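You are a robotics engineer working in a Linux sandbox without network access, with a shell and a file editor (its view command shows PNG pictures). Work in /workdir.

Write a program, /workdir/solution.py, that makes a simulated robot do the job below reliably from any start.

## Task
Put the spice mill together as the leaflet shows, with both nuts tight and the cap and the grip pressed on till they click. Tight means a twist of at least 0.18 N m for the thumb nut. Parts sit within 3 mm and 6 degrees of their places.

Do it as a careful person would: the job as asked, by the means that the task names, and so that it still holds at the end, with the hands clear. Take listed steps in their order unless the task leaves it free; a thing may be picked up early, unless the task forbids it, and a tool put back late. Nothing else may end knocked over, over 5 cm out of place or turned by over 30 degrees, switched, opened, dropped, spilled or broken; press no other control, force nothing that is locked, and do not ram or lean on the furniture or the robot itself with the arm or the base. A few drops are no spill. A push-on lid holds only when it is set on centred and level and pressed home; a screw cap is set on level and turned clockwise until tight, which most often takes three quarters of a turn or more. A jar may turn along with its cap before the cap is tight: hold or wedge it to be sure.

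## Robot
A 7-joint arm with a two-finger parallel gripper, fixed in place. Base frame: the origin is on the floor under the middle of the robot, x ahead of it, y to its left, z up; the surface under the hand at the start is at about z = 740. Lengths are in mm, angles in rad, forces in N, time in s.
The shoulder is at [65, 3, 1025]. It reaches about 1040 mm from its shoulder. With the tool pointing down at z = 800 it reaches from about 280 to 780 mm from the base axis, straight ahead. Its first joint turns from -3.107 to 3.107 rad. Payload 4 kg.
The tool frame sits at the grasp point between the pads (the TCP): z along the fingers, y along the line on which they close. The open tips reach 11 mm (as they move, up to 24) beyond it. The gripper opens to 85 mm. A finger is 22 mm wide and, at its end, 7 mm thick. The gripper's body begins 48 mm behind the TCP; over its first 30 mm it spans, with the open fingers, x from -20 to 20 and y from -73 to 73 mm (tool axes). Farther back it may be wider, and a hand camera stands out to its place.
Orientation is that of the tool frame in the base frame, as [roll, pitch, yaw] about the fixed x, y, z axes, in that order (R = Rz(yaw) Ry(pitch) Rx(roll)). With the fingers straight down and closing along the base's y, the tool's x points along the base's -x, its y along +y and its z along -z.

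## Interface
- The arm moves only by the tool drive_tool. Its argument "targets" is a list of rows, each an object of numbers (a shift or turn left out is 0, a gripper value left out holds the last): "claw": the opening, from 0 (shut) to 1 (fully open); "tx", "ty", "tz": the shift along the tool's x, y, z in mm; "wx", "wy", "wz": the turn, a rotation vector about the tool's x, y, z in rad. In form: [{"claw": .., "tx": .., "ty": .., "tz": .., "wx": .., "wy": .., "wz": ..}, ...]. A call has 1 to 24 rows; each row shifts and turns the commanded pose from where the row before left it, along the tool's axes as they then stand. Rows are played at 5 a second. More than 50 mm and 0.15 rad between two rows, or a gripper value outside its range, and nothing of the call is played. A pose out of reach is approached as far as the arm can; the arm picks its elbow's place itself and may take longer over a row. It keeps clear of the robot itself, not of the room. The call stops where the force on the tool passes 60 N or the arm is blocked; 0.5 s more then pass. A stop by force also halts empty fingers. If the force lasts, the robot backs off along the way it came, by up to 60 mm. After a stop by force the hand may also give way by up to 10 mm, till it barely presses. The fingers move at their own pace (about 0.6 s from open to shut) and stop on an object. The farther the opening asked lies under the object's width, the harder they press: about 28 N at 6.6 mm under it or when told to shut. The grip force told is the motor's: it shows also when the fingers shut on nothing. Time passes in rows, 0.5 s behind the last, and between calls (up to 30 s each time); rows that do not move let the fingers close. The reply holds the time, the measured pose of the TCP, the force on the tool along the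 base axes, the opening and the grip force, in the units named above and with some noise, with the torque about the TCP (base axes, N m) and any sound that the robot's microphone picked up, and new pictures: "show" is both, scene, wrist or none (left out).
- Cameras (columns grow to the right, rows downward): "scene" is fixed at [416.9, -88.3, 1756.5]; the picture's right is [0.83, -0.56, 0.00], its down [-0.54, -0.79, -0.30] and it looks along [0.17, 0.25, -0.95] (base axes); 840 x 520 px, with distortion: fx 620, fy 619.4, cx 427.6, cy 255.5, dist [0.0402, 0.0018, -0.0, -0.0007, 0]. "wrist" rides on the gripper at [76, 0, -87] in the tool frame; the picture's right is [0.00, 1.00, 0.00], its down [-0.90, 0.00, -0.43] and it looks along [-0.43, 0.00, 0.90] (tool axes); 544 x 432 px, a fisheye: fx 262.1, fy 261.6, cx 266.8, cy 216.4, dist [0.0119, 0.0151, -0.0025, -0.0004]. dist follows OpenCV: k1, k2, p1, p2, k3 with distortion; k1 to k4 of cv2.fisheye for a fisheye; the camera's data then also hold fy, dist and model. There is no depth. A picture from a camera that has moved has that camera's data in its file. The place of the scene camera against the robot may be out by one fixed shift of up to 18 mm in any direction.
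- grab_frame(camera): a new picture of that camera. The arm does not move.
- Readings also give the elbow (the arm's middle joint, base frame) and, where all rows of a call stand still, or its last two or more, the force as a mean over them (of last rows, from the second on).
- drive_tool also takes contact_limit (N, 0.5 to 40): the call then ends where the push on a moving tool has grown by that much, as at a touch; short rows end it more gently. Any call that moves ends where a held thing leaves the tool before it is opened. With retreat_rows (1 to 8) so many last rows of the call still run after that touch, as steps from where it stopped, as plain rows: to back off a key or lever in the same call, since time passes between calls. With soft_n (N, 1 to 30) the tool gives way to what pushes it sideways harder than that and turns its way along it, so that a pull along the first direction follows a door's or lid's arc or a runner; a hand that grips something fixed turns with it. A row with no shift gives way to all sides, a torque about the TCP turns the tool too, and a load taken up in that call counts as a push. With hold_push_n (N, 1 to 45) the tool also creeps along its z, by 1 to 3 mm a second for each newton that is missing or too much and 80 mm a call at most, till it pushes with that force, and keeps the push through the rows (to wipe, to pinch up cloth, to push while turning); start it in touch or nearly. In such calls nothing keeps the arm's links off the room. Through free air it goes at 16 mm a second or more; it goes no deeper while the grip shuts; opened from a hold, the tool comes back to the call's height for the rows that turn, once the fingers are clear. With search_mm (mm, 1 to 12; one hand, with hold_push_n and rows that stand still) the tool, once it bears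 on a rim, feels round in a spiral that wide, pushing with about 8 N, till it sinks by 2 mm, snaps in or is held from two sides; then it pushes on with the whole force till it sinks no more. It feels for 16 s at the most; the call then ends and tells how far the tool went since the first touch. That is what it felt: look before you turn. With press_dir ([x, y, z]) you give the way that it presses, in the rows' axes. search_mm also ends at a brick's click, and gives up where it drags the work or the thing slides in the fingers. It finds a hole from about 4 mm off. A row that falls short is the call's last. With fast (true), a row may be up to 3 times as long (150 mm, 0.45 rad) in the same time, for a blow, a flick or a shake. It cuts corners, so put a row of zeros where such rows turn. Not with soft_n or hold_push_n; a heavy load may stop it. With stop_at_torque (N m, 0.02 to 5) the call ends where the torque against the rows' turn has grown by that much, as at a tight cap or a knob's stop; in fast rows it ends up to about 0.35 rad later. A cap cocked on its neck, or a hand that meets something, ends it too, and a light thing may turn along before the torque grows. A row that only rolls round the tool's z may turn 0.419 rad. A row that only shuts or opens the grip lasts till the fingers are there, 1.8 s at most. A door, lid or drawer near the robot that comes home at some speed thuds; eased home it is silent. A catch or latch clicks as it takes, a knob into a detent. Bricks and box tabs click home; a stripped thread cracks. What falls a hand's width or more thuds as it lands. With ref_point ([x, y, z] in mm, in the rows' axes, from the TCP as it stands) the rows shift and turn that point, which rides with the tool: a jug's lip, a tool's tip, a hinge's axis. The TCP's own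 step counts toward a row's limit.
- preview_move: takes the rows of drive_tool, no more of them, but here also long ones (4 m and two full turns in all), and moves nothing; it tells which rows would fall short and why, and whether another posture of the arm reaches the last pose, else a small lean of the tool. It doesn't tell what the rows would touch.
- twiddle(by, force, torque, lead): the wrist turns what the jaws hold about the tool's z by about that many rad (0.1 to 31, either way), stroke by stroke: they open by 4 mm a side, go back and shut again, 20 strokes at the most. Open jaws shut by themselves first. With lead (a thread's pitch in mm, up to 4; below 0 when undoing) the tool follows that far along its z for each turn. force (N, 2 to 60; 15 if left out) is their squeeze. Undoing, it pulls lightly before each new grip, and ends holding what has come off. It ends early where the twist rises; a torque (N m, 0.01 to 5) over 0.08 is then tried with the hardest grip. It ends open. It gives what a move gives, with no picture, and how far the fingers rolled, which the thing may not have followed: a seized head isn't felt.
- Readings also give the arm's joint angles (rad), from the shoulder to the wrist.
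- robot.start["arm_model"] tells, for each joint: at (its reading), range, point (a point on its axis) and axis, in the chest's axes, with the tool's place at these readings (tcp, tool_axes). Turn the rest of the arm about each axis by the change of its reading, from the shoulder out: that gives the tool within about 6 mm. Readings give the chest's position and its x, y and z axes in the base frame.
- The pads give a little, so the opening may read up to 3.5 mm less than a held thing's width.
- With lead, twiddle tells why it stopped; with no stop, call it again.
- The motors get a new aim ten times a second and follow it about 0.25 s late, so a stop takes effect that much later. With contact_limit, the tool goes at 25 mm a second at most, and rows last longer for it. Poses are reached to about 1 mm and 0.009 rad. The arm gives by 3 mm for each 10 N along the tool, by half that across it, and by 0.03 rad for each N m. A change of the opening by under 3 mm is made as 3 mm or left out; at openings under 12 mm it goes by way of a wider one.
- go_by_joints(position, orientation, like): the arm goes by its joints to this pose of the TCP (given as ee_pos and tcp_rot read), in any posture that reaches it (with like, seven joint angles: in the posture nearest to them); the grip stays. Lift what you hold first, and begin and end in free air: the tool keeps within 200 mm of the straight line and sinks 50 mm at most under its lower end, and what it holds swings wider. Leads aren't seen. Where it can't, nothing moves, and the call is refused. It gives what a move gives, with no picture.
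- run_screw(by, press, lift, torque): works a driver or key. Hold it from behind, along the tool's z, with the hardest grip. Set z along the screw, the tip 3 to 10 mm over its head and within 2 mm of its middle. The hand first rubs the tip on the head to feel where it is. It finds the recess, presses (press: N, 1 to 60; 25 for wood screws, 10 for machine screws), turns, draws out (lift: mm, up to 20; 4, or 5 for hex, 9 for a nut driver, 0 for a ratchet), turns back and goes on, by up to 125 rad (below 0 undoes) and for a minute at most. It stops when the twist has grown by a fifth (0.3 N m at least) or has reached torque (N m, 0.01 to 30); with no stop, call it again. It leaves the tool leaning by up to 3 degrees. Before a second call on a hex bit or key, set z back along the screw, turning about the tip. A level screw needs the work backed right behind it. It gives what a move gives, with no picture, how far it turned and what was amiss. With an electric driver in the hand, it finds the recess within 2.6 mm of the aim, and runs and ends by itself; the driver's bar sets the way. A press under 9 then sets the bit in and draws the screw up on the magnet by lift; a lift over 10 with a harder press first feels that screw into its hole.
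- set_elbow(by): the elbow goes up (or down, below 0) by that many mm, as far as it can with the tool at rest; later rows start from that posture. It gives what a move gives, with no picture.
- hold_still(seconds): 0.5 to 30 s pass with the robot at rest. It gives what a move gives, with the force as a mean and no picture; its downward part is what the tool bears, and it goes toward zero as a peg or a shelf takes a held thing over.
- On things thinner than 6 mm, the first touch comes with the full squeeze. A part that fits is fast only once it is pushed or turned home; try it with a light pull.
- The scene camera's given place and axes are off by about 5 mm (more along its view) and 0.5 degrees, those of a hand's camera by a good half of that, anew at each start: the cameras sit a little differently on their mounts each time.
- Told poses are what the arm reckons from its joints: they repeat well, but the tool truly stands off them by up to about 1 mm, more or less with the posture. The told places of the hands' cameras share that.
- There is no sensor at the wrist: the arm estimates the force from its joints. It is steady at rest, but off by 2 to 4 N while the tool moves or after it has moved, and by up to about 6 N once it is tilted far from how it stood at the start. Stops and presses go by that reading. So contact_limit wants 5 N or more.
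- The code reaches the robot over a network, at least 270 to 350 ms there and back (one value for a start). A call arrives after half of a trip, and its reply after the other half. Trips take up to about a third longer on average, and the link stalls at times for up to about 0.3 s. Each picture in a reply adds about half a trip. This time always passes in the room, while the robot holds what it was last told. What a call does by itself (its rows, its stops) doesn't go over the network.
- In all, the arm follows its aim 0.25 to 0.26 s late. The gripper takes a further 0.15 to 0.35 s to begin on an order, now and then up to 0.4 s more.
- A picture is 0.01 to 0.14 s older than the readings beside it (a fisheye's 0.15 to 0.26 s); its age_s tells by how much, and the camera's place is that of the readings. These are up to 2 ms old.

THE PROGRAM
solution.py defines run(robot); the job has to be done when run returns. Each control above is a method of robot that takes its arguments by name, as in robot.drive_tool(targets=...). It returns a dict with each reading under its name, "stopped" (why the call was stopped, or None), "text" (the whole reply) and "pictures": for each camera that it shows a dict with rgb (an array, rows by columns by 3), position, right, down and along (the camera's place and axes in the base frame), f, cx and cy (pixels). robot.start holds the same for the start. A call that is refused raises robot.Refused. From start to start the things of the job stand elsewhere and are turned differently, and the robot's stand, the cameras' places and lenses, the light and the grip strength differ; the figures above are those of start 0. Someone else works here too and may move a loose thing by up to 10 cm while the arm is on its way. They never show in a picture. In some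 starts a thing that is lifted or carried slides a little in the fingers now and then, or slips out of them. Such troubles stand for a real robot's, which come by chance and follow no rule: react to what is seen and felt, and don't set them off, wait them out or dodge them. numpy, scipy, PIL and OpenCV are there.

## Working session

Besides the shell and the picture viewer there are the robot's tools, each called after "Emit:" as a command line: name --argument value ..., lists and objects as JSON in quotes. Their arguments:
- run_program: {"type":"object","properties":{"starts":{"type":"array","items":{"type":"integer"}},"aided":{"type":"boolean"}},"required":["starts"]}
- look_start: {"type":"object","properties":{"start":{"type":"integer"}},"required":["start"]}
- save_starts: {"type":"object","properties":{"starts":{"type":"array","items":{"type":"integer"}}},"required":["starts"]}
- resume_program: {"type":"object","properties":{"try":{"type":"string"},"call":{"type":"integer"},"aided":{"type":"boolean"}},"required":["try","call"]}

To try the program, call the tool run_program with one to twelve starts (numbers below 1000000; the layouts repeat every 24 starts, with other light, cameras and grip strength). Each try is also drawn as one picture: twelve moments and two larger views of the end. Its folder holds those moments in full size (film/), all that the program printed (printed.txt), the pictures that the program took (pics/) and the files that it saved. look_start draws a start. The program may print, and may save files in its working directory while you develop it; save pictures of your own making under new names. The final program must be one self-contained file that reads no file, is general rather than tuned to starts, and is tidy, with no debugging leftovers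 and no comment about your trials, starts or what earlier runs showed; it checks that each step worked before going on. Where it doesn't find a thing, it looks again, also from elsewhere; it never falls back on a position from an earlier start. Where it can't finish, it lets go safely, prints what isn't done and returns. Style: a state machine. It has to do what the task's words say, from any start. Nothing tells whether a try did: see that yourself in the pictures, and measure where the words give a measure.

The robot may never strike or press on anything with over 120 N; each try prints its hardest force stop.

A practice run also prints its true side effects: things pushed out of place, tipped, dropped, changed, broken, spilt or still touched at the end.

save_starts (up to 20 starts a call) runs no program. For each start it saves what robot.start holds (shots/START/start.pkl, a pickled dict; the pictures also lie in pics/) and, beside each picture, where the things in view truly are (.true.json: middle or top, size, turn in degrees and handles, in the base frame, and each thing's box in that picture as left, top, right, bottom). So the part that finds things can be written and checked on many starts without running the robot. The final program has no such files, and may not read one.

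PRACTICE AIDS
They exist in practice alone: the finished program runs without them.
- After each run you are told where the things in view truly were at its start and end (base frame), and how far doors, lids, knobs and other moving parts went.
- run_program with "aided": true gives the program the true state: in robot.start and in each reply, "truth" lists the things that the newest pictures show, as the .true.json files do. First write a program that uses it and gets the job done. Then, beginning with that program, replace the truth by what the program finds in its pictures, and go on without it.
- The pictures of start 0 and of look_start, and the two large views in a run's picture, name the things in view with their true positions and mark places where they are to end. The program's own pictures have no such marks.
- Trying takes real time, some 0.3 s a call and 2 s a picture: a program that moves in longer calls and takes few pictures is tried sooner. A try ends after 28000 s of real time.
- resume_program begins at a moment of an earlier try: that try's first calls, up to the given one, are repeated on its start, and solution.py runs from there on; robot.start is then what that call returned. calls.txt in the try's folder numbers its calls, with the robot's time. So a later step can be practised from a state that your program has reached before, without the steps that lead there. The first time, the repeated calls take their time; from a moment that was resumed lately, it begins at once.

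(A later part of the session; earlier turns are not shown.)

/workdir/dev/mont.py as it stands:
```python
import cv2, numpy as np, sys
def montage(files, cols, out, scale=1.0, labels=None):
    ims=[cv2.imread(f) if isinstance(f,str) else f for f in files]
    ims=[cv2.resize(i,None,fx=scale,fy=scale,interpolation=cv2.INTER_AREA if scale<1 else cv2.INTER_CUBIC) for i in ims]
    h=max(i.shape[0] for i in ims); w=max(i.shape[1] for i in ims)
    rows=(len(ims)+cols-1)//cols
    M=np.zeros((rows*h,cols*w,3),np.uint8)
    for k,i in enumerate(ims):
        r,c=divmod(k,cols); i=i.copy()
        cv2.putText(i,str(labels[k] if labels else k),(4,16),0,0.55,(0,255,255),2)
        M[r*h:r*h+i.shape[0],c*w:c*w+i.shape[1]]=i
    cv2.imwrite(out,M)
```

```bash
cd /workdir; ls; ls dev; cat dev/geo0.py; cat dev/parts.py
```

```text
dev
pics
runs
shots
solution.py
start0
base.py
col.py
dims.py
e1.py
e2.py
e3.py
fing.py
fing2.py
fit.pkl
geo.py
geo0.py
lib.py
m1.png
m2.png
m3.png
mk.sh
mont.py
ov.py
parts.py
sight.py
t.png
t1.py
import functools
import itertools
import math

import cv2
import numpy as np
from scipy.spatial.transform import Rotation

UP = np.array([0.0, 0.0, 1.0])


# ---------------------------------------------------------------- geometry

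def unit(v):
    v = np.asarray(v, float)
    return v / (np.linalg.norm(v, axis=-1, keepdims=True) + 1e-12)


def wrap(angle, period=2 * math.pi):
    return (angle + period / 2) % period - period / 2


def turn(vector):
    return cv2.Rodrigues(np.asarray(vector, float))[0]


def turn_of(matrix):
    return Rotation.from_matrix(matrix).as_rotvec()


def heading(v):
    return math.atan2(v[1], v[0])


def level(angle):
    return np.array([math.cos(angle), math.sin(angle), 0.0])


def angle_between(a, b):
    return math.atan2(np.linalg.norm(np.cross(a, b)), np.dot(a, b))


def swing(a, b):
    """The shortest turn that takes direction a to direction b."""
    return turn(unit(np.cross(a, b)) * angle_between(a, b))


class Pose:
    """A rigid placement: axes R and origin p."""

    def __init__(self, p=(0, 0, 0), R=None):
        self.p = np.array(p, float)
        self.R = np.eye(3) if R is None else np.array(R, float)

    def __matmul__(self, other):
        return Pose(self.p + self.R @ other.p, self.R @ other.R)

    def __call__(self, points):
        return np.asarray(points, float) @ self.R.T + self.p

    def inv(self):
        return Pose(-self.R.T @ self.p, self.R.T)

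    def shifted(self, by):
        return Pose(self.p + by, self.R)

    def turned(self, vector, about=None):
        about = self.p if about is None else about
        Q = turn(vector)
        return Pose(about + Q @ (self.p - about), Q @ self.R)

    @property
    def yaw(self):
        return heading(self.R[:, 0])

    @property
    def tilt(self):
        return angle_between(self.R[:, 2], UP)


def upright(p, yaw=0.0):
    return Pose(p, turn(UP * yaw))


def square_up(matrix):
    u, _, vt = np.linalg.svd(matrix)
    return u @ vt


# ---------------------------------------------------------------- shapes

class Box:
    def __init__(self, xs, ys, zs, paint=None):
        self.lo, self.hi = np.array([xs, ys, zs], float).T
        self.paint = paint

    def inside(self, P, margin):
        return np.all((P > self.lo + margin) & (P < self.hi - margin), axis=-1)

    def creases(self, gap):
        points, tangents = [], []
        for a in range(3):
            b, c = (a + 1) % 3, (a + 2) % 3
            along = spread(self.lo[a], self.hi[a], gap)
            for vb in (self.lo[b], self.hi[b]):
                for vc in (self.lo[c], self.hi[c]):
                    P = np.zeros((len(along), 3))
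                    P[:, a], P[:, b], P[:, c] = along, vb, vc
                    points.append(P)
                    tangents.append(np.tile(np.eye(3)[a], (len(along), 1)))
        return np.vstack(points), np.vstack(tangents)

    def skin(self, gap):
        points, normals = [], []
        for a in range(3):
            b, c = (a + 1) % 3, (a + 2) % 3
            B, C = np.meshgrid(spread(self.lo[b], self.hi[b], gap), spread(self.lo[c], self.hi[c], gap))
            for value, sign in ((self.lo[a], -1), (self.hi[a], 1)):
                P = np.zeros((B.size, 3))
                P[:, a], P[:, b], P[:, c] = value, B.ravel(), C.ravel()
                points.append(P)
                normals.append(np.tile(sign * np.eye(3)[a], (B.size, 1)))
        return np.vstack(points), np.vstack(normals)

    def outline(self, eye, gap):
        return np.zeros((0, 3)), np.zeros((0, 3)), np.zeros((0, 3))


class Lathe:
    """A turned solid; the profile (radius, height) runs up its outer side."""

    def __init__(self, profile, paint=None, at=(0, 0, 0), axis=UP):
        self.profile = np.array(profile, float)
        self.paint = paint
        self.place = Pose(at, swing(UP, np.asarray(axis, float)))
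        r, z = self.profile[:, 0].max(), self.profile[:, 1]
        corners = self.place([[-r, -r, z.min()], [r, r, z.max()]])
        self.lo, self.hi = corners.min(0), corners.max(0)

    def inside(self, P, margin):
        Q = self.place.inv()(P)
        r, z = self.profile.T
        limit = np.interp(Q[..., 2], z + 1e-6 * np.arange(len(z)), r)
        return ((np.hypot(Q[..., 0], Q[..., 1]) < limit - margin)
                & (Q[..., 2] > z[0] + margin) & (Q[..., 2] < z[-1] - margin))

    def circle(self, r, z, gap):
        a = spread(0, 2 * math.pi * r, min(gap, max(0.5 * r, 1.0))) / r
        out = np.stack([np.cos(a), np.sin(a), 0 * a], 1)
        return self.place(out * r + UP * z), out @ self.place.R.T

    def creases(self, gap):
        rings = [self.circle(r, z, gap) for r, z in self.profile]
        return np.vstack([P for P, _ in rings]), np.cross(self.place.R[:, 2], np.vstack([N for _, N in rings]))

    def skin(self, gap):
        line = np.vstack([[0, self.profile[0, 1]], self.profile, [0, self.profile[-1, 1]]])
        points, normals = [], []
        for a, b in zip(line[:-1], line[1:]):
            length = np.linalg.norm(b - a)
            dr, dz = (b - a) / length
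            for s in spread(0, length, gap):
                P, out = self.circle(a[0] + s * dr, a[1] + s * dz, gap)
                points.append(P)
                normals.append(out * dz - self.place.R[:, 2] * dr)
        return np.vstack(points), np.vstack(normals)

    def outline(self, eye, gap):
        """Where the curved sides turn away from an eye: points, tangents and normals."""
        e = self.place.inv()(eye)
        rho, phi = math.hypot(e[0], e[1]), heading(e)
        rows = [np.zeros((0, 9))]
        for (r0, z0), (r1, z1) in zip(self.profile[:-1], self.profile[1:]):
            if z1 - z0 < 0.01:
                continue
            slope = (r1 - r0) / (z1 - z0)
            cos = (r0 + slope * (e[2] - z0)) / (rho + 1e-9)
            if abs(cos) >= 1:
                continue
            s = spread(0, z1 - z0, gap)[:, None]
            for side in (-1, 1):
                out = level(phi + side * math.acos(cos))
                along = out * slope + UP
                P = out * r0 + UP * z0 + s * along
                rows.append(np.hstack([P, np.tile(np.r_[unit(along), unit(out - slope * UP)], (len(P), 1))]))
        rows = np.vstack(rows)
        return self.place(rows[:, :3]), rows[:, 3:6] @ self.place.R.T, rows[:, 6:] @ self.place.R.T


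def spread(lo, hi, gap):
    n = max(1, round(abs(hi - lo) / gap))
    return lo + (np.arange(n) + 0.5) * (hi - lo) / n


def rod(r, z0, z1, paint=None, x=0.0):
    return Lathe([(r, z0), (r, z1)], paint, (x, 0, 0))


def slab(length, width, z0, z1, paint=None, x=0.0):
    return Box((x - length / 2, x + length / 2), (-width / 2, width / 2), (z0, z1), paint)


class Bulk:
    """Solids added in order; one with no paint is cut out of those before it."""

    def __init__(self, solids):
        self.solids = solids
        self.lo = np.min([s.lo for s in solids if s.paint], 0)
        self.hi = np.max([s.hi for s in solids if s.paint], 0)
        self.middle = (self.lo + self.hi) / 2
        self.radius = np.linalg.norm(self.hi - self.lo) / 2

    def inside(self, P, margin=0.0):
        flat = P.reshape(-1, 3)
        result = np.zeros(len(flat), bool)
        near = np.flatnonzero(np.all((flat > self.lo + margin) & (flat < self.hi - margin), axis=1))
        if len(near):
            Q, hit = flat[near], np.zeros(len(near), bool)
            for s in self.solids:
                hit = hit | s.inside(Q, margin) if s.paint else hit & ~s.inside(Q, -margin)
            result[near] = hit
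        return result.reshape(P.shape[:-1])

    def hides(self, P, eye, margin=0.25):
        """Which points lie behind this shape as seen from the eye."""
        ray = unit(eye - P) + 1e-9
        a, b = (self.lo - P) / ray, (self.hi - P) / ray
        first, last = np.maximum(np.minimum(a, b).max(1), 0.3), np.maximum(a, b).min(1)
        crossing = np.flatnonzero(last > first)
        hidden = np.zeros(len(P), bool)
        if len(crossing):
            first, last = first[crossing, None], last[crossing, None]
            steps = int(np.clip((last - first).max() / 1.5, 8, 36))
            s = first + (last - first) * spread(0, 1, 1 / steps) ** 1.5
            hidden[crossing] = self.inside(P[crossing, None] + s[..., None] * ray[crossing, None], margin).any(1)
        return hidden


class Shape(Bulk):
    """A bulk with the edges and the painted faces by which a camera knows it."""

    def __init__(self, solids, gap=2.0):
        super().__init__(solids)
        self.gap = gap
        self.templates = {}
        P, T = (np.vstack(a) for a in zip(*(s.creases(gap) for s in solids)))
        U = unit(np.cross(T, [0.3, 0.5, 0.81]))
        a = spread(0, 2 * math.pi, 0.13)[:, None, None]
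        filled = self.inside(P + 0.2 * (np.cos(a) * U + np.sin(a) * np.cross(T, U))).mean(0)
        keep = (filled > 0.05) & (filled < 0.95) & (abs(filled - 0.5) > 0.07)
        self.edge_points, self.edge_tangents = P[keep], T[keep]
        skins = [s.skin(1.5 * gap) for s in solids]
        P = np.vstack([P for P, _ in skins])
        N = np.vstack([N if s.paint else -N for s, (_, N) in zip(solids, skins)])
        paints = np.concatenate([[s.paint or solids[0].paint] * len(P) for s, (P, _) in zip(solids, skins)])
        keep = self.inside(P - 0.2 * N) & ~self.inside(P + 0.2 * N)
        self.skin_points, self.skin_normals, self.skin_paints = P[keep], N[keep], paints[keep]

    def edges(self, eye):
        """Points and tangents of the edges that an eye sees."""
        P, T, N = (np.vstack(a) for a in zip(*(s.outline(eye, self.gap) for s in self.solids if s.paint)))
        keep = self.inside(P - 0.2 * N) & ~self.inside(P + 0.2 * N)
        P, T = np.vstack([self.edge_points, P[keep]]), np.vstack([self.edge_tangents, T[keep]])
        seen = ~self.hides(P, eye)
        return P[seen], T[seen]

    def faces(self, eye, most=150):
        """Surface points that an eye sees, with their paints."""
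        facing = np.einsum('ij,ij->i', unit(eye - self.skin_points), self.skin_normals)
        index = np.flatnonzero(facing > 0.3)
        index = index[np.linspace(0, len(index) - 1, min(len(index), most)).astype(int)]
        index = index[~self.hides(self.skin_points[index], eye)]
        return self.skin_points[index], self.skin_paints[index]

    def template(self, eye):
        """A thinned-out copy of edges() and faces(), shared among nearby eyes."""
        away = eye - self.middle
        key = tuple(np.round(unit(away) * 8).astype(int)) + (round(3 * math.log(np.linalg.norm(away))),)
        if key not in self.templates:
            P, T = self.edges(eye)
            index = np.linspace(0, len(P) - 1, min(len(P), 140)).astype(int)
            self.templates[key] = (P[index], T[index], *self.faces(eye, 70))
        return self.templates[key]


# ---------------------------------------------------------------- the things

STUD = 68.0
CRANK = 75.0
TRAY_FLOOR = 4.6


def both_ends(make):
    return [make(-STUD), make(STUD)]


def tray(paint):
    return Shape([slab(239, 269, 0, 12, paint), slab(232, 262, TRAY_FLOOR, 12)], gap=5)


SHAPES = {
    'body': Shape([slab(189.4, 109, 0, 12.3, 'black'), slab(163.9, 58, 12.3, 69, 'brown'),
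                   slab(60.3, 40, 49.2, 69), Box((-52.25, 52.25), (-29, 23), (12.3, 49.2)),
                   *both_ends(lambda x: rod(2.9, 69, 102.8, 'steel', x)),
                   slab(60.3, 13.8, 53, 57.6, 'steel'), rod(9, 57.6, 66.9, 'steel'), rod(5.1, 57.6, 66.9)], gap=2.5),
    'drawer': Shape([slab(101.6, 50.3, 0, 34, 'wood'), slab(92.3, 41, 4, 34),
                     Lathe([(5, 0), (5, 8.9), (8.75, 8.9), (8.75, 18.4)], 'brass', (0, -25.15, 19.8), (0, -1, 0))]),
    'deck': Shape([slab(164.2, 58.2, 0, 11.9, 'wood'), rod(20.9, 0, 11.9),
                   *both_ends(lambda x: rod(8.8, 11.9, 21.7, 'brass', x)),
                   *both_ends(lambda x: rod(3.55, 0, 21.7, None, x))]),
    'ring': Shape([Lathe([(20, 0), (20, 10), (27, 10), (27, 20)], 'white'), rod(16.1, 0, 20)], gap=1.5),
    'spindle': Shape([rod(4.5, 0, 13.7, 'steel'), Lathe([(12.6, 13.7), (12.6, 21.7), (6.9, 36.2)], 'white'),
                      rod(4.9, 36.2, 100, 'steel'), slab(7.2, 7.2, 100, 109, 'steel'),
                      Lathe([(2.85, 109), (2.85, 117), (1.6, 120)], 'steel')], gap=1.5),
    'hopper': Shape([slab(161.7, 24.1, 0, 3.7, 'brass'),
                     Lathe([(26.9, 0), (26.9, 3.7), (20.7, 3.7), (28.95, 26.6), (28.95, 44)], 'brass'),
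                     Lathe([(17.7, 0), (26.2, 26.6), (26.2, 44)]), *both_ends(lambda x: rod(3.65, 0, 3.7, None, x)),
                     slab(53, 4.8, 35, 40.5, 'brass'), rod(8.6, 32, 40.5, 'brass'), rod(5.5, 32, 40.5)], gap=1.5),
    'nut': Shape([Lathe([(8, 0), (8, 4.5), (12.65, 4.5), (12.65, 14.5)], 'steel'), rod(3.2, 0, 14.5)], gap=1.2),
    'cover': Shape([Lathe([(29, 0), (29, 7.9), (27, 10)], 'brown'), rod(5.45, 0, 10)], gap=1.5),
    'collar': Shape([rod(11.9, 0, 9.7, 'red'), rod(5.6, 0, 9.7)], gap=1.2),
    'arm': Shape([slab(21.8, 21.8, 0, 9.7, 'black'), Box((10.9, CRANK), (-5.75, 5.75), (0, 8.9), 'black'),
                  rod(9.95, 0, 9.7, 'black', CRANK), slab(8.2, 8.2, 0, 9.7),
                  Lathe([(2.9, 9.7), (2.9, 19), (1.75, 22)], 'steel', (CRANK, 0, 0))], gap=1.5),
    'cap': Shape([Lathe([(8.95, 0), (8.95, 12.9), (5, 17)], 'brass'), rod(3.2, 0, 12)], gap=1.0),
    'grip': Shape([Lathe([(10, 0), (10, 12), (14, 18.5), (14, 28.7), (9, 33.7)], 'wood'), rod(3.2, 0, 13)], gap=1.2),
    'teal tray': tray('teal'),
    'blue tray': tray('blue'),
}

# How often a thing repeats in one turn about its upright axis; 0 for a round one.
REPEATS = {'body': 1, 'drawer': 1, 'arm': 1, 'deck': 2, 'hopper': 2, 'teal tray': 2, 'blue tray': 2}

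# The ways in which a thing can rest on a flat top, as turns in degrees about its x and y.
RESTS = {
    'drawer': [(0, 0), (-90, 0), (180, 0)],
    'deck': [(0, 0), (180, 0)],
    'ring': [(0, 0), (180, 0), (0, 90)],
    'spindle': [(0, 0), (0, 95)],
    'hopper': [(0, 0), (180, 0)],
    'nut': [(0, 0), (180, 0), (0, 90)],
    'cover': [(0, 0), (180, 0), (0, 90)],
    'collar': [(0, 0), (0, 90)],
    'arm': [(0, 0), (90, 0), (-90, 0), (180, 9)],
    'cap': [(0, 0), (0, 90), (180, 0)],
    'grip': [(0, 78), (0, 90), (0, 0), (180, 0)],
}


def rests(kind):
    return [turn([0, math.radians(b), 0]) @ turn([math.radians(a), 0, 0]) for a, b in RESTS.get(kind, [(0, 0)])]


class Thing:
    """A shape at a pose, with how well the last picture bore that pose out."""

    def __init__(self, kind, pose, match=0.0):
        self.kind, self.shape, self.pose, self.match = kind, SHAPES[kind], pose, match

    def at(self, pose):
        return Thing(self.kind, pose)

    @property
    def middle(self):
        return self.pose(self.shape.middle)

    @property
    def points(self):
        return self.pose(np.vstack([self.shape.edge_points, self.shape.skin_points[::3]]))

    def holds(self, P, margin=0.0):
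        return self.shape.inside(self.pose.inv()(P), margin)


def resting(kind, R, middle, floor):
    """A thing turned by R, its middle over the given spot and its lowest point on the floor."""
    shape = SHAPES[kind]
    p = np.asarray(middle, float)[:2] - (R @ shape.middle)[:2]
    return Thing(kind, Pose([*p, floor - (shape.edge_points @ R[2]).min()], R))


# ---------------------------------------------------------------- the hand's bulk

def tip_reach(opening):
    """How far the fingertips stand beyond the TCP."""
    return math.sqrt(57 ** 2 - (opening / 2 - 5.5) ** 2) - 32.6


@functools.lru_cache(None)
def hand_shape(opening):
    half, tip = opening / 2, tip_reach(opening)
    swung = 0.8 * (1 - opening / 85)
    knuckle = np.array([30.6 + 31.7 * math.cos(swung - 0.12), -83.5 + 31.7 * math.sin(swung - 0.12)])
    halves = [(11, half, half + 7.3, tip - 38, tip), (8, half + 7, half + 14, tip - 38, tip - 6),
              (14, half, half + 17, tip - 52, tip - 38), (14, half + 10, half + 31, tip - 57, tip - 45),
              (20, 0, 38, -80, -48), (40, 0, 44, -145, -78), (47, 0, 47, -350, -145)]
    for width, a, b in ((19.5, np.array([13.2, -77.5]), np.array([half + 8.3, tip - 52])),
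                        (13.5, knuckle, np.array([half + 25.7, tip - 51]))):
        for y, z in np.linspace(a, b, 6):
            halves.append((width, y - 6.5, y + 6.5, z - 6, z + 6))
    solids = [Box((-w, w), sorted((side * y0, side * y1)), (z0, z1), 'black')
              for w, y0, y1, z0, z1 in halves for side in (-1, 1)]
    cameras = [Box((40, 100), (-22, 22), (-125, -73), 'black'), Box((40, 95), (-50, 50), (-215, -140), 'white')]
    return Bulk(solids + cameras)
```

```bash
cd /workdir; cat dev/sight.py; cat dev/lib.py; cat dev/t1.py
```

```text
# ---------------------------------------------------------------- pictures

BORDER = 100


def sample(image, uv):
    flat = uv.reshape(-1, 2).astype(np.float32)
    padded = np.resize(flat, (-(-len(flat) // 1024), 1024, 2))
    values = cv2.remap(image, padded, None, cv2.INTER_LINEAR, borderMode=cv2.BORDER_REPLICATE)
    return values.reshape(-1, *image.shape[2:])[:len(flat)].reshape(*uv.shape[:-1], *image.shape[2:])


def ramp(x, zero, one):
    return np.clip((x - zero) / (one - zero), 0, 1)


def paint_maps(rgb):
    """For each paint, how much each pixel looks like it; the grey table sets white."""
    pixels = rgb[::3, ::3].reshape(-1, 3)
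    grey = pixels[(np.ptp(pixels, axis=1) < 0.25 * pixels.mean(1)) & (pixels.mean(1) > 90) & (pixels.max(1) < 250)]
    white = np.median(grey, 0) if len(grey) > 200 else np.full(3, 190.0)
    even = rgb * (white.mean() / white).astype(np.float32) + 8
    red, blue = np.log(even[..., 0] / even[..., 1]), np.log(even[..., 2] / even[..., 1])
    light = (even.max(2) - 8) / max(float(white.mean()), 150.0)
    plain = ramp(abs(red), 0.3, 0.15) * ramp(abs(blue), 0.25, 0.12)
    return {
        'black': ramp(abs(red), 0.35, 0.2) * ramp(abs(blue - 0.05), 0.35, 0.2) * ramp(light, 0.7, 0.45),
        'white': plain * ramp(light, 0.4, 0.7),
        'steel': np.maximum(plain * ramp(light, 0.1, 0.3), 0.4),
        'blue': ramp(red, -0.05, -0.18) * ramp(blue, 0.1, 0.2),
        'teal': ramp(red, -0.12, -0.28) * ramp(abs(blue), 0.22, 0.12),
        'brass': ramp(blue, -0.3, -0.6) * ramp(red, 0.75, 0.5),
        'brown': ramp(red, 0.22, 0.38) * ramp(red, 1.3, 0.9) * ramp(blue, 0.1, -0.1) * ramp(blue, -0.95, -0.7),
        'red': ramp(red, 0.45, 0.8) * ramp(blue, -0.35, -0.2),
        'wood': ramp(red, -0.03, 0.05) * ramp(red, 0.45, 0.3) * ramp(blue, -0.1, -0.2) * ramp(blue, -0.85, -0.6),
    }


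def edge_maps(rgb):
    """For eight directions, how clear an edge facing that way runs within a pixel of each pixel."""
    gx, gy = (cv2.Sobel(rgb, cv2.CV_32F, *d, scale=1 / 8) for d in ((1, 0), (0, 1)))
    xx, yy, xy = (gx * gx).sum(2), (gy * gy).sum(2), (gx * gy).sum(2)
    facing = 0.5 * np.arctan2(2 * xy, xx - yy)
    slope = np.sqrt(xx + yy)
    rows, columns = np.indices(slope.shape, np.float32)
    beside = [cv2.remap(slope, columns + k * np.cos(facing), rows + k * np.sin(facing), cv2.INTER_LINEAR)
              for k in (-1, 1)]
    clear = ramp(slope / (rgb.mean(2) + 40), 0.025, 0.11) * (slope >= np.maximum(*beside))
    maps = [(clear * np.cos(facing - k * math.pi / 8) ** 12).astype(np.float32) for k in range(8)]
    return np.stack([0.75 * cv2.dilate(m, np.ones((3, 3))) + 0.25 * m for m in maps])


class View:
    """A picture with its camera. `mount` corrects the camera's told place; `hand` is what the hand hides."""

    def __init__(self, picture, mount=None):
        self.told = Pose(picture['position'],
                         square_up(np.array([picture['right'], picture['down'], picture['along']], float).T))
        self.place = self.told @ (mount or Pose())
        self.focal = np.array([picture['f'], picture.get('fy', picture['f'])])
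        self.centre = np.array([picture['cx'], picture['cy']])
        self.dist = np.array(picture['dist'], float)
        self.fisheye = picture['model'] == 'fisheye'
        self.rgb = cv2.GaussianBlur(picture['rgb'].astype(np.float32), (0, 0), 0.6)
        self.tool, self.hand = None, None
        self.levels = {}

    def pixels(self, P):
        x, y, z = np.moveaxis(self.place.inv()(P), -1, 0)
        if self.fisheye:
            r = np.hypot(x, y) + 1e-9
            t = np.arctan2(r, z)
            k, t2 = self.dist, np.minimum(t * t, 2.0)
            gain = t * (1 + t2 * (k[0] + t2 * (k[1] + t2 * (k[2] + t2 * k[3])))) / r
            a, b = x * gain, y * gain
        else:
            k1, k2, p1, p2, k3 = self.dist
            x, y = x / z, y / z
            r2 = x * x + y * y
            gain = 1 + r2 * (k1 + r2 * (k2 + r2 * k3))
            a = x * gain + 2 * p1 * x * y + p2 * (r2 + 2 * x * x)
            b = y * gain + p1 * (r2 + 2 * y * y) + 2 * p2 * x * y
        return np.stack([a, b], -1) * self.focal + self.centre

    def shows(self, P, others=()):
        """Which points are in the picture and not behind the hand or the other things."""
        uv = self.pixels(P)
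        seen = np.all((uv > 5) & (uv < np.array(self.rgb.shape[1::-1]) - 5), axis=1)
        if self.fisheye:
            seen &= np.linalg.norm(uv - self.centre, axis=1) < 265
        hiders = [(t.shape, t.pose, 0.0) for t in others] + ([(self.hand, self.tool, -1.2)] if self.hand else [])
        for bulk, pose, margin in hiders:
            back = pose.inv()
            seen[seen] = ~bulk.hides(back(P[seen]), back(self.place.p), margin)
        return seen

    def across(self, P, T):
        """Pixels of edge points, and the edges' normals in the picture."""
        uv = self.pixels(P)
        along = unit(self.pixels(P + 0.1 * T) - uv)
        return uv, np.stack([-along[:, 1], along[:, 0]], 1)

    def find_edges(self, uv, normal, reach):
        """The offset along each normal to the best edge within reach, and how clear that edge is."""
        step = 0.5
        s = np.arange(-reach - 1, reach + 1.01, step)
        tangent = np.stack([normal[:, 1], -normal[:, 0]], 1)
        line = uv[:, None] + s[:, None] * normal[:, None]
        colour = sum(sample(self.rgb, line + k * tangent[:, None]) for k in (-1, 0, 1)) / 3
        slope = np.linalg.norm(colour[:, 2:] - colour[:, :-2], axis=2)
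        s = s[1:-1]
        clear = slope / (colour[:, 1:-1].mean(2) + 40)
        peak = (slope[:, 1:-1] >= slope[:, :-2]) & (slope[:, 1:-1] > slope[:, 2:])
        merit = peak * np.minimum(clear[:, 1:-1], 0.25) * np.exp(-0.5 * (s[1:-1] / (0.7 * reach)) ** 2)
        rows, best = np.arange(len(uv)), merit.argmax(1) + 1
        a, b, c = (slope[rows, best + k] for k in (-1, 0, 1))
        offset = s[best] + step * np.clip(0.5 * (a - c) / (a - 2 * b + c - 1e-9), -0.5, 0.5)
        return offset, ramp(clear[rows, best], 0.025, 0.125) * (merit.max(1) > 0)

    def paints(self):
        return paint_maps(self.rgb)

    def maps(self, shrink):
        """The eight edge maps and then the paint maps, of the picture made smaller by `shrink`."""
        if shrink not in self.levels:
            def small(image):
                return cv2.resize(image, None, fx=1 / shrink, fy=1 / shrink, interpolation=cv2.INTER_AREA)
            maps = np.concatenate([edge_maps(small(self.rgb)), [small(m) for m in self.paints.values()]])
            self.levels[shrink] = np.pad(maps.astype(np.float32), ((0, 0), (BORDER, BORDER), (BORDER, BORDER)))
        return self.levels[shrink]

    def scale(self, p):
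        """Pixels to the millimetre at a point."""
        return self.focal[0] / np.linalg.norm(p - self.place.p)


# ---------------------------------------------------------------- fitting shapes to pictures

def seen_edges(view, thing, others):
    P, T = thing.shape.edges(thing.pose.inv()(view.place.p))
    seen = view.shows(thing.pose(P), others)
    return P[seen], T[seen], seen.mean()


def misfit(view, pose, P, T, reach):
    """For edge points: their places, pixels moved per millimetre, offsets to the picture's edges, weights."""
    W = pose(P)
    uv, normal = view.across(W, T @ pose.R.T)
    offset, clear = view.find_edges(uv, normal, reach)
    gain = np.stack([np.einsum('ij,ij->i', view.pixels(W + 0.01 * e) - uv, normal) / 0.01 for e in np.eye(3)], 1)
    return W, gain, offset, 0.6 * clear / (1 + (offset / (0.3 * reach)) ** 2) ** 2


def rate(view, thing, others=()):
    """How well a picture bears out a thing's pose, from 0 to 1, by its edges and its paint."""
    P, T, share = seen_edges(view, thing, others)
    if share < 0.15 or len(P) < 20:
        return 0.0
    uv, normal = view.across(thing.pose(P), T @ thing.pose.R.T)
    offset, clear = view.find_edges(uv, normal, 2)
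    edges = np.mean(np.sqrt(clear) * np.exp(-0.5 * (offset / 0.7) ** 2))
    F, paints = thing.shape.faces(thing.pose.inv()(view.place.p))
    seen = view.shows(thing.pose(F), others)
    uv, paints = view.pixels(thing.pose(F[seen])), paints[seen]
    painted = sum(sample(view.paints[p], uv[paints == p]).sum() for p in set(paints)) / max(len(uv), 1)
    return float(edges * ramp(painted, 0.1, 0.65))


def fit(views, thing, slack, others=(), reaches=(5, 3, 2, 2), axes=np.eye(3), pivot=None, prior=None):
    """Slide a thing onto the pictures' edges.

    `slack` tells how far it may stray from `prior`: three shifts and three turns about `pivot`, along `axes`.
    """
    prior = prior or thing.pose
    anchor = thing.shape.middle if pivot is None else prior.inv()(pivot)
    basis = np.kron(np.eye(2), axes)
    stiffness = basis @ np.diag(1 / np.square(slack)) @ basis.T
    pose, edges = thing.pose, None
    for k, reach in enumerate(reaches):
        if k % 2 == 0:
            edges = [seen_edges(view, thing.at(pose), others)[:2] for view in views]
        for _ in range(2):
            H = stiffness.copy()
            g = -stiffness @ np.r_[pose(anchor) - prior(anchor), turn_of(pose.R @ prior.R.T)]
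            for view, (P, T) in zip(views, edges):
                if len(P):
                    W, gain, offset, weight = misfit(view, pose, P, T, reach)
                    J = np.c_[gain, np.cross(W - pose(anchor), gain)]
                    H += J.T @ (J * weight[:, None])
                    g += J.T @ (weight * offset)
            x = np.linalg.solve(H, g)
            pose = pose.turned(x[3:], pose(anchor)).shifted(x[:3])
    found = thing.at(pose)
    found.match = float(np.mean([rate(view, found, others) for view in views]))
    return found


def shrink_for(view, thing):
    return next((s for s in (1, 1.5, 2, 3, 4) if thing.shape.radius * view.scale(thing.middle) / s < 30), 6)


def slide(view, thing, span, plane=np.eye(3)[:2]):
    """Shift a thing by up to `span` in a plane to where it suits the picture best: (score, thing)."""
    shrink = shrink_for(view, thing)
    P, T, F, paints = thing.shape.template(thing.pose.inv()(view.place.p))
    uv, normal = view.across(thing.pose(P), T @ thing.pose.R.T)
    layers = np.r_[np.round(np.arctan2(normal[:, 1], normal[:, 0]) * 8 / math.pi).astype(int) % 8,
                   [8 + list(view.paints).index(p) for p in paints]].astype(int)
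    weights = np.r_[np.full(len(P), 0.6 / len(P)), np.full(len(F), 0.4 / max(len(F), 1))]
    uv = np.round((np.vstack([uv, view.pixels(thing.pose(F))]) + 0.5) / shrink - 0.5).astype(int)
    gain = (view.pixels(thing.middle + plane) - view.pixels(thing.middle)).T / shrink
    n = min(int(span * np.abs(gain).max()) + 1, BORDER // 2 - 1)
    windows = np.lib.stride_tricks.sliding_window_view(view.maps(shrink), (2 * n + 1, 2 * n + 1), axis=(1, 2))
    columns, rows = (np.clip(uv[:, k] + BORDER - n, 0, windows.shape[2 - k] - 1) for k in (0, 1))
    score = np.tensordot(weights.astype(np.float32), windows[layers, rows, columns], 1)
    row, column = np.unravel_index(score.argmax(), score.shape)
    shift = np.linalg.lstsq(gain, [column - n, row - n], rcond=None)[0] @ plane
    return float(score.max()), thing.at(thing.pose.shifted(shift))


def headings(view, thing, around=math.pi):
    """The thing turned about the vertical in steps that its template can tell apart."""
    flat = abs(thing.pose.R[2, 2]) > 0.99
    repeats = REPEATS.get(thing.kind, 0 if flat else 1)
    if repeats == 0:
        return [thing]
    step = 3.0 * shrink_for(view, thing) / (thing.shape.radius * view.scale(thing.middle))
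    limit = min(around, math.pi / repeats)
    return [thing.at(thing.pose.turned(UP * a, thing.middle)) for a in spread(-limit, limit, min(step, 0.25))]


RESTING = (20, 20, 0.3, 0.001, 0.001, 0.5)


def spot(view, seeds, span, others=(), keep=3):
    """The best fits, best first, of things that rest within `span` of the seeds."""
    scored = sorted((slide(view, seed, span) for seed in seeds), key=lambda s: -s[0])
    chosen = []
    for _, thing in scored:
        if len(chosen) < keep and not any(np.linalg.norm(thing.middle - t.middle) < 0.4 * thing.shape.radius
                                          and np.linalg.norm(turn_of(thing.pose.R @ t.pose.R.T)) < 0.2 for t in chosen):
            chosen.append(thing)
    fits = [fit([view], t, RESTING, others, (2 * shrink_for(view, t) + 1, 3, 2, 2)) for t in chosen]
    return sorted(fits, key=lambda t: -t.match)


def sweep(view, kind, cells, floor_at, ways, others=(), keep=4):
    """Search a picture for a kind of thing over cells of the table, each 80 mm wide."""
    shape, seeds = SHAPES[kind], []
    paint = max(set(shape.skin_paints), key=list(shape.skin_paints).count)
    paint = 'brown' if kind == 'body' else paint
    probes = np.array([[x, y, 0] for x in spread(-45, 45, 4) for y in spread(-45, 45, 4)])
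    for cell in cells:
        centre = np.array([*cell, floor_at(cell) + shape.middle[2]])
        if not view.shows(centre[None])[0]:
            continue
        area = 16 * sample(view.paints[paint], view.pixels(centre + probes)).sum()
        if area > min(0.1 * shape.radius ** 2, 2000):
            for R in ways:
                seeds += headings(view, resting(kind, R, cell, floor_at(cell)))
    rough = sorted((slide(view, seed, 45) for seed in seeds), key=lambda s: -s[0])[:12 * keep]
    seeds = [resting(kind, t.pose.R, t.middle, floor_at(t.middle)) for _, t in rough]
    return spot(view, seeds, 8, others, keep)
import pickle, json, glob, time, os
_d=os.path.dirname(os.path.abspath(__file__))
for _f in ('geo0.py','parts.py','sight.py','arm.py','job.py'):
    if os.path.exists(_d+'/'+_f): exec(compile(open(_d+'/'+_f).read(),_f,'exec'))
np.set_printoptions(precision=2,suppress=True,linewidth=170)
NAMES={'spice mill body':'body','spice catcher':'drawer','mill deck':'deck','grinding ring':'ring','grinding spindle':'spindle','brass hopper':'hopper','hopper cover':'cover','red collar':'collar','crank arm':'arm','thumb nut':'nut','spindle cap':'cap','crank grip':'grip','blue mill tray':'blue tray','teal mill tray':'teal tray'}
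def loadpics(run,cam='wrist'):
    out={}
    for f in sorted(glob.glob(_d+'/../runs/%s*/pics/*_%s.png'%(run,cam))):
        d=json.load(open(f[:-3]+'json')); d['rgb']=cv2.imread(f)[:,:,::-1]; out[int(f.split('/')[-1].split('_')[0])]=d
    return out
from mont import montage
from lib import *
cells=[(60+x,y) for x in range(-120,900,80) for y in range(-880,900,80) if 300<math.hypot(x,y)<860 and abs(math.atan2(y,x))<1.6]
print(len(cells))
for i in range(24):
    s=pickle.load(open('../shots/%d/start.pkl'%i,'rb')); v=View(s['pictures']['scene'])
    tr=json.load(open('../shots/%d/pics/000_scene.true.json'%i))['things']; out=[]; t0=time.time()
    for k in ('teal tray','blue tray','body'):
        f=sweep(v,k,cells,lambda c:740,rests(k),keep=3)
        T=[t for t in tr if NAMES.get(t['name'])==k]
        out.append('%s %s %s'%(k[:4],[round(t.match,2) for t in f],(f[0].middle[:2]-T[0]['centre'][:2]).round() if T and f else f[0].middle[:2].round() if f else None))
    print(i,' | '.join(out),round(time.time()-t0,1))
```

```bash
cd /workdir; cat dev/base.py; cat dev/e3.py; cat dev/mk.sh; cat dev/mont.py
```

```text
import math, time
import numpy as np, cv2
from scipy.spatial.transform import Rotation as Rot

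def unit(v):
    v=np.asarray(v,float); return v/np.linalg.norm(v)
def Rz(a): return Rot.from_rotvec([0,0,a]).as_matrix()
def Ry(a): return Rot.from_rotvec([0,a,0]).as_matrix()
def Rx(a): return Rot.from_rotvec([a,0,0]).as_matrix()
DOWN=np.diag([-1.,1.,-1.])
def down(yaw): return Rz(yaw)@DOWN
CAMP=np.array([76.,0,-87]); CAMR=np.array([[0,1,0],[-0.902,0,-0.4315],[-0.4315,0,0.902]]).T
class Cam:
    def __init__(s,p):
        s.rgb=p.get('rgb'); s.pos=np.array(p['position'],float)
        R=np.array([p['right'],p['down'],p['along']],float).T
        u,_,vt=np.linalg.svd(R); s.R=u@vt
        s.f=p['f']; s.fy=p.get('fy',p['f']); s.cx=p['cx']; s.cy=p['cy']; s.d=np.array(p['dist'],float); s.fish=p['model']=='fisheye'
        s.K=np.array([[s.f,0,s.cx],[0,s.fy,s.cy],[0,0,1]])
    def proj(s,P):
        q=(np.asarray(P,float)-s.pos)@s.R
        x,y,z=q[...,0],q[...,1],q[...,2]
        if s.fish:
            r=np.hypot(x,y)+1e-12; t=np.arctan2(r,z); t2=t*t
            td=t*(1+t2*(s.d[0]+t2*(s.d[1]+t2*(s.d[2]+t2*s.d[3]))))
            a,b=x/r*td,y/r*td
        else:
            x=x/z;y=y/z;r2=x*x+y*y;k1,k2,p1,p2,k3=s.d
            g=1+r2*(k1+r2*(k2+r2*k3))
            a=x*g+2*p1*x*y+p2*(r2+2*x*x); b=y*g+p1*(r2+2*y*y)+2*p2*x*y
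        return np.stack([a*s.f+s.cx,b*s.fy+s.cy],-1)
    def ray(s,uv):
        uv=np.asarray(uv,float); a=(uv[...,0]-s.cx)/s.f; b=(uv[...,1]-s.cy)/s.fy
        if s.fish:
            td=np.hypot(a,b)+1e-12; t=td.copy()
            for _ in range(8):
                t2=t*t; t=td/(1+t2*(s.d[0]+t2*(s.d[1]+t2*(s.d[2]+t2*s.d[3]))))
            q=np.stack([a/td*np.sin(t),b/td*np.sin(t),np.cos(t)],-1)
        else:
            p=cv2.undistortPoints(uv.reshape(-1,1,2),s.K,s.d).reshape(uv.shape)
            q=np.concatenate([p,np.ones(p.shape[:-1]+(1,))],-1); q/=np.linalg.norm(q,axis=-1,keepdims=True)
        return q@s.R.T
    def onz(s,uv,z):
        r=s.ray(uv); return s.pos+r*((z-s.pos[2])/r[...,2])[...,None]
def pose(r): return np.array(r['ee_pos'],float), Rot.from_euler('xyz',r['tcp_rot']).as_matrix()
class Arm:
    def __init__(s,robot):
        s.robot=robot; s.r=robot.start; s.p,s.R=pose(s.r)
    def rows(s,p,R,step=48,turn=0.145,frm=None):
        p0,R0=frm if frm else (s.p,s.R)
        w=Rot.from_matrix(R0.T@R).as_rotvec(); d=np.asarray(p,float)-p0
        n=max(1,int(math.ceil(max(np.linalg.norm(d)/step,np.linalg.norm(w)/turn))))
        out=[];Rc=R0
        for i in range(n):
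            t=Rc.T@d/n; out.append(dict(tx=t[0],ty=t[1],tz=t[2],wx=w[0]/n,wy=w[1]/n,wz=w[2]/n)); Rc=Rc@Rot.from_rotvec(w/n).as_matrix()
        return [{k:float(v) for k,v in o.items()} for o in out]
    def play(s,rows,**kw):
        show=kw.pop('show',None)
        for i in range(0,len(rows),24):
            k=dict(kw)
            if show and i+24>=len(rows): k['show']=show
            s.r=s.robot.drive_tool(targets=rows[i:i+24],**k)
            if s.r['stopped']: break
        s.p,s.R=pose(s.r); return s.r
    def go(s,p,R=None,step=48,claw=None,still=0,**kw):
        R=s.R if R is None else R
        rows=s.rows(p,R,step)+[{'tx':0.0} for _ in range(still)]
        if claw is not None: rows[0]['claw']=claw
        r=s.play(rows,**kw)
        print('go',np.round(p,1),'->',r['ee_pos'],'rot err %.4f'%np.linalg.norm(Rot.from_matrix(R.T@s.R).as_rotvec()),r['stopped'],r['ft_force'],r['opening'],'t',r['time_s'])
        return r
def cam_pose(campos,along,right):
    a=unit(along); r=unit(np.asarray(right,float)-a*np.dot(a,right)); d=np.cross(a,r)
    R=np.array([r,d,a]).T@CAMR.T
    u,_,vt=np.linalg.svd(R); R=u@vt
    return np.asarray(campos,float)-R@CAMP,R
class Kin:
    def __init__(s,start):
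        m=start['arm_model']; s.at=np.array(m['at']); s.rng=np.array(m['range'])
        C=np.array(start['chest axes'],float).T; c=np.array(start['chest position'],float)
        s.pt=np.array(m['point'])@C.T+c; s.ax=np.array(m['axis'])@C.T; s.ax/=np.linalg.norm(s.ax,axis=1,keepdims=True)
        s.tcp=C@np.array(m['tcp'])+c
        u,_,vt=np.linalg.svd(C@np.array(m['tool_axes']).T); s.R=u@vt
    def fk(s,q):
        R=np.eye(3); t=np.zeros(3); P=[];A=[]
        for i in range(7):
            P.append(R@s.pt[i]+t); A.append(R@s.ax[i])
            Ri=cv2.Rodrigues(s.ax[i]*(q[i]-s.at[i]))[0]
            t=t+R@(s.pt[i]-Ri@s.pt[i]); R=R@Ri
        return R@s.tcp+t,R@s.R,np.array(P),np.array(A)
    def ik(s,p,R,q,free=(0,1,3,4,5,6),it=60):
        q=np.array(q,float); free=list(free)
        for _ in range(it):
            pp,RR,P,A=s.fk(q)
            e=np.r_[(p-pp)/300,cv2.Rodrigues(R@RR.T)[0].ravel()]
            if np.linalg.norm(e)<1e-4: break
            J=np.r_[np.cross(A,pp-P).T/300,A.T][:,free]
            dq=J.T@np.linalg.solve(J@J.T+1e-3*np.eye(6),e)
            q[free]+=dq*min(1,0.4/np.abs(dq).max())
        return q,np.linalg.norm(e)
def wrap(a): return (a+math.pi)%(2*math.pi)-math.pi
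def azim(p): return math.atan2(p[1],p[0]-60)
def split(p,R):
    """orientation as (lean vector, roll); roll 0 = camera on the far side"""
    z=R[:,2]; ax=np.cross([0,0,-1.],z); n=np.linalg.norm(ax)
    lean=ax/n*math.atan2(n,-z[2]) if n>1e-9 else np.zeros(3)
    x=Rot.from_rotvec(-lean).as_matrix()@R[:,0]
    return lean,wrap(math.atan2(x[1],x[0])-azim(p))
def join(p,lean,roll): return Rot.from_rotvec(lean).as_matrix()@down(azim(p)+roll+math.pi)
def path_rows(p0,R0,p1,R1,step=48,turn=0.14):
    l0,r0=split(p0,R0); l1,r1=split(p1,R1); p1=np.asarray(p1,float)
    n=max(1,int(math.ceil(np.linalg.norm(p1-p0)/step)))
    while True:
        rows=[];pc,Rc=p0,R0;ok=True
        for i in range(1,n+1):
            f=i/n; p=p0+(p1-p0)*f; R=join(p,l0+(l1-l0)*f,r0+(r1-r0)*f)
            t=Rc.T@(p-pc); w=Rot.from_matrix(Rc.T@R).as_rotvec()
            if np.linalg.norm(w)>turn: ok=False;break
            rows.append(dict(zip(('tx','ty','tz','wx','wy','wz'),map(float,np.r_[t,w])))); pc,Rc=p,R
        if ok: return rows
        n+=1
Arm.rows=lambda s,p,R,step=48,turn=0.14,frm=None: path_rows(*(frm or (s.p,s.R)),p,R,step,turn)
def via(a,pts,still=2,**kw):
    rows=[];frm=(a.p,a.R)
    for p,R in pts:
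        rows+=a.rows(p,R,frm=frm); frm=(np.asarray(p,float),R)
    r=a.play(rows+[{'tx':0.0} for _ in range(still)],**kw)
    print('via',np.round(p,1),'->',r['ee_pos'],'rot err %.4f'%np.linalg.norm(Rot.from_matrix(R.T@a.R).as_rotvec()),r['stopped'],r['ft_force'],r['opening'],'t',r['time_s'],r['joint angles'])
    return r
def pr(a,tag,p,R):
    print(tag,'dp',np.round(a.p-p,2),'dw',np.round(Rot.from_matrix(a.R@R.T).as_rotvec()*1000,1),a.r['ft_force'],a.r.get('mean force'),a.r['opening'],a.r['stopped'])
def run(robot):
    a=Arm(robot)
    Z={'tx':0.0}
    p=np.array([480,0,900.]); R=join(p,np.zeros(3),0.0)
    a.go(p,R); pr(a,'go',p,R)
    for i in range(3):
        a.play([Z,Z]); pr(a,'still',p,R)
    for i in range(4):
        a.play(a.rows(p,R)); pr(a,'corr',p,R)
    for i in range(6):
        p=p+np.array([0.3,0,0]); a.play([{'tx':0.3}]); pr(a,'step x',p,R)
    for i in range(4):
        p=p+np.array([0,0,-3]); a.play([{'tz':3.0}]); pr(a,'step z',p,R)
    for i in range(3):
        p=p+np.array([0,0,-10]); a.play([{'tz':10.0}],contact_limit=6); pr(a,'step z',p,R)
    for c in (0.8,0.6,0.4,0.25,0.12,0.0,1.0):
        a.play([{'claw':c},Z,Z,Z],show='wrist'); pr(a,'claw %.2f'%c,p,R)
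    print(a.r['text'])
    yaw=math.radians(-13); B=np.array([594.6,13.3,0]); R=down(yaw+math.pi)
    a.go(B+[0,0,880],R); a.go(B+[0,0,795],R,show='wrist')
    a.play([{'claw':0.0}]); print(a.r['text'])
    a.go(B+[0,0,830],R,step=10,still=3,show='wrist'); print(a.r['text'])
    R=join([460,0,0],np.zeros(3),1.57)
    a.go([460,0,830],R,step=20,still=3,show='wrist')
    a.go([460,0,790],R,step=5,contact_limit=6); print(a.r['text'])
    a.play([{'claw':1.0}]); a.go([460,0,900],R,show='both')
    print(robot.preview_move(targets=[{'tx':500.0,'tz':100.0}]))
#!/bin/bash
cat "$@" > ../solution.py
import cv2, numpy as np, sys
def montage(files, cols, out, scale=1.0, labels=None):
    ims=[cv2.imread(f) if isinstance(f,str) else f for f in files]
    ims=[cv2.resize(i,None,fx=scale,fy=scale,interpolation=cv2.INTER_AREA if scale<1 else cv2.INTER_CUBIC) for i in ims]
    h=max(i.shape[0] for i in ims); w=max(i.shape[1] for i in ims)
    rows=(len(ims)+cols-1)//cols
    M=np.zeros((rows*h,cols*w,3),np.uint8)
    for k,i in enumerate(ims):
        r,c=divmod(k,cols); i=i.copy()
        cv2.putText(i,str(labels[k] if labels else k),(4,16),0,0.55,(0,255,255),2)
        M[r*h:r*h+i.shape[0],c*w:c*w+i.shape[1]]=i
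    cv2.imwrite(out,M)
```

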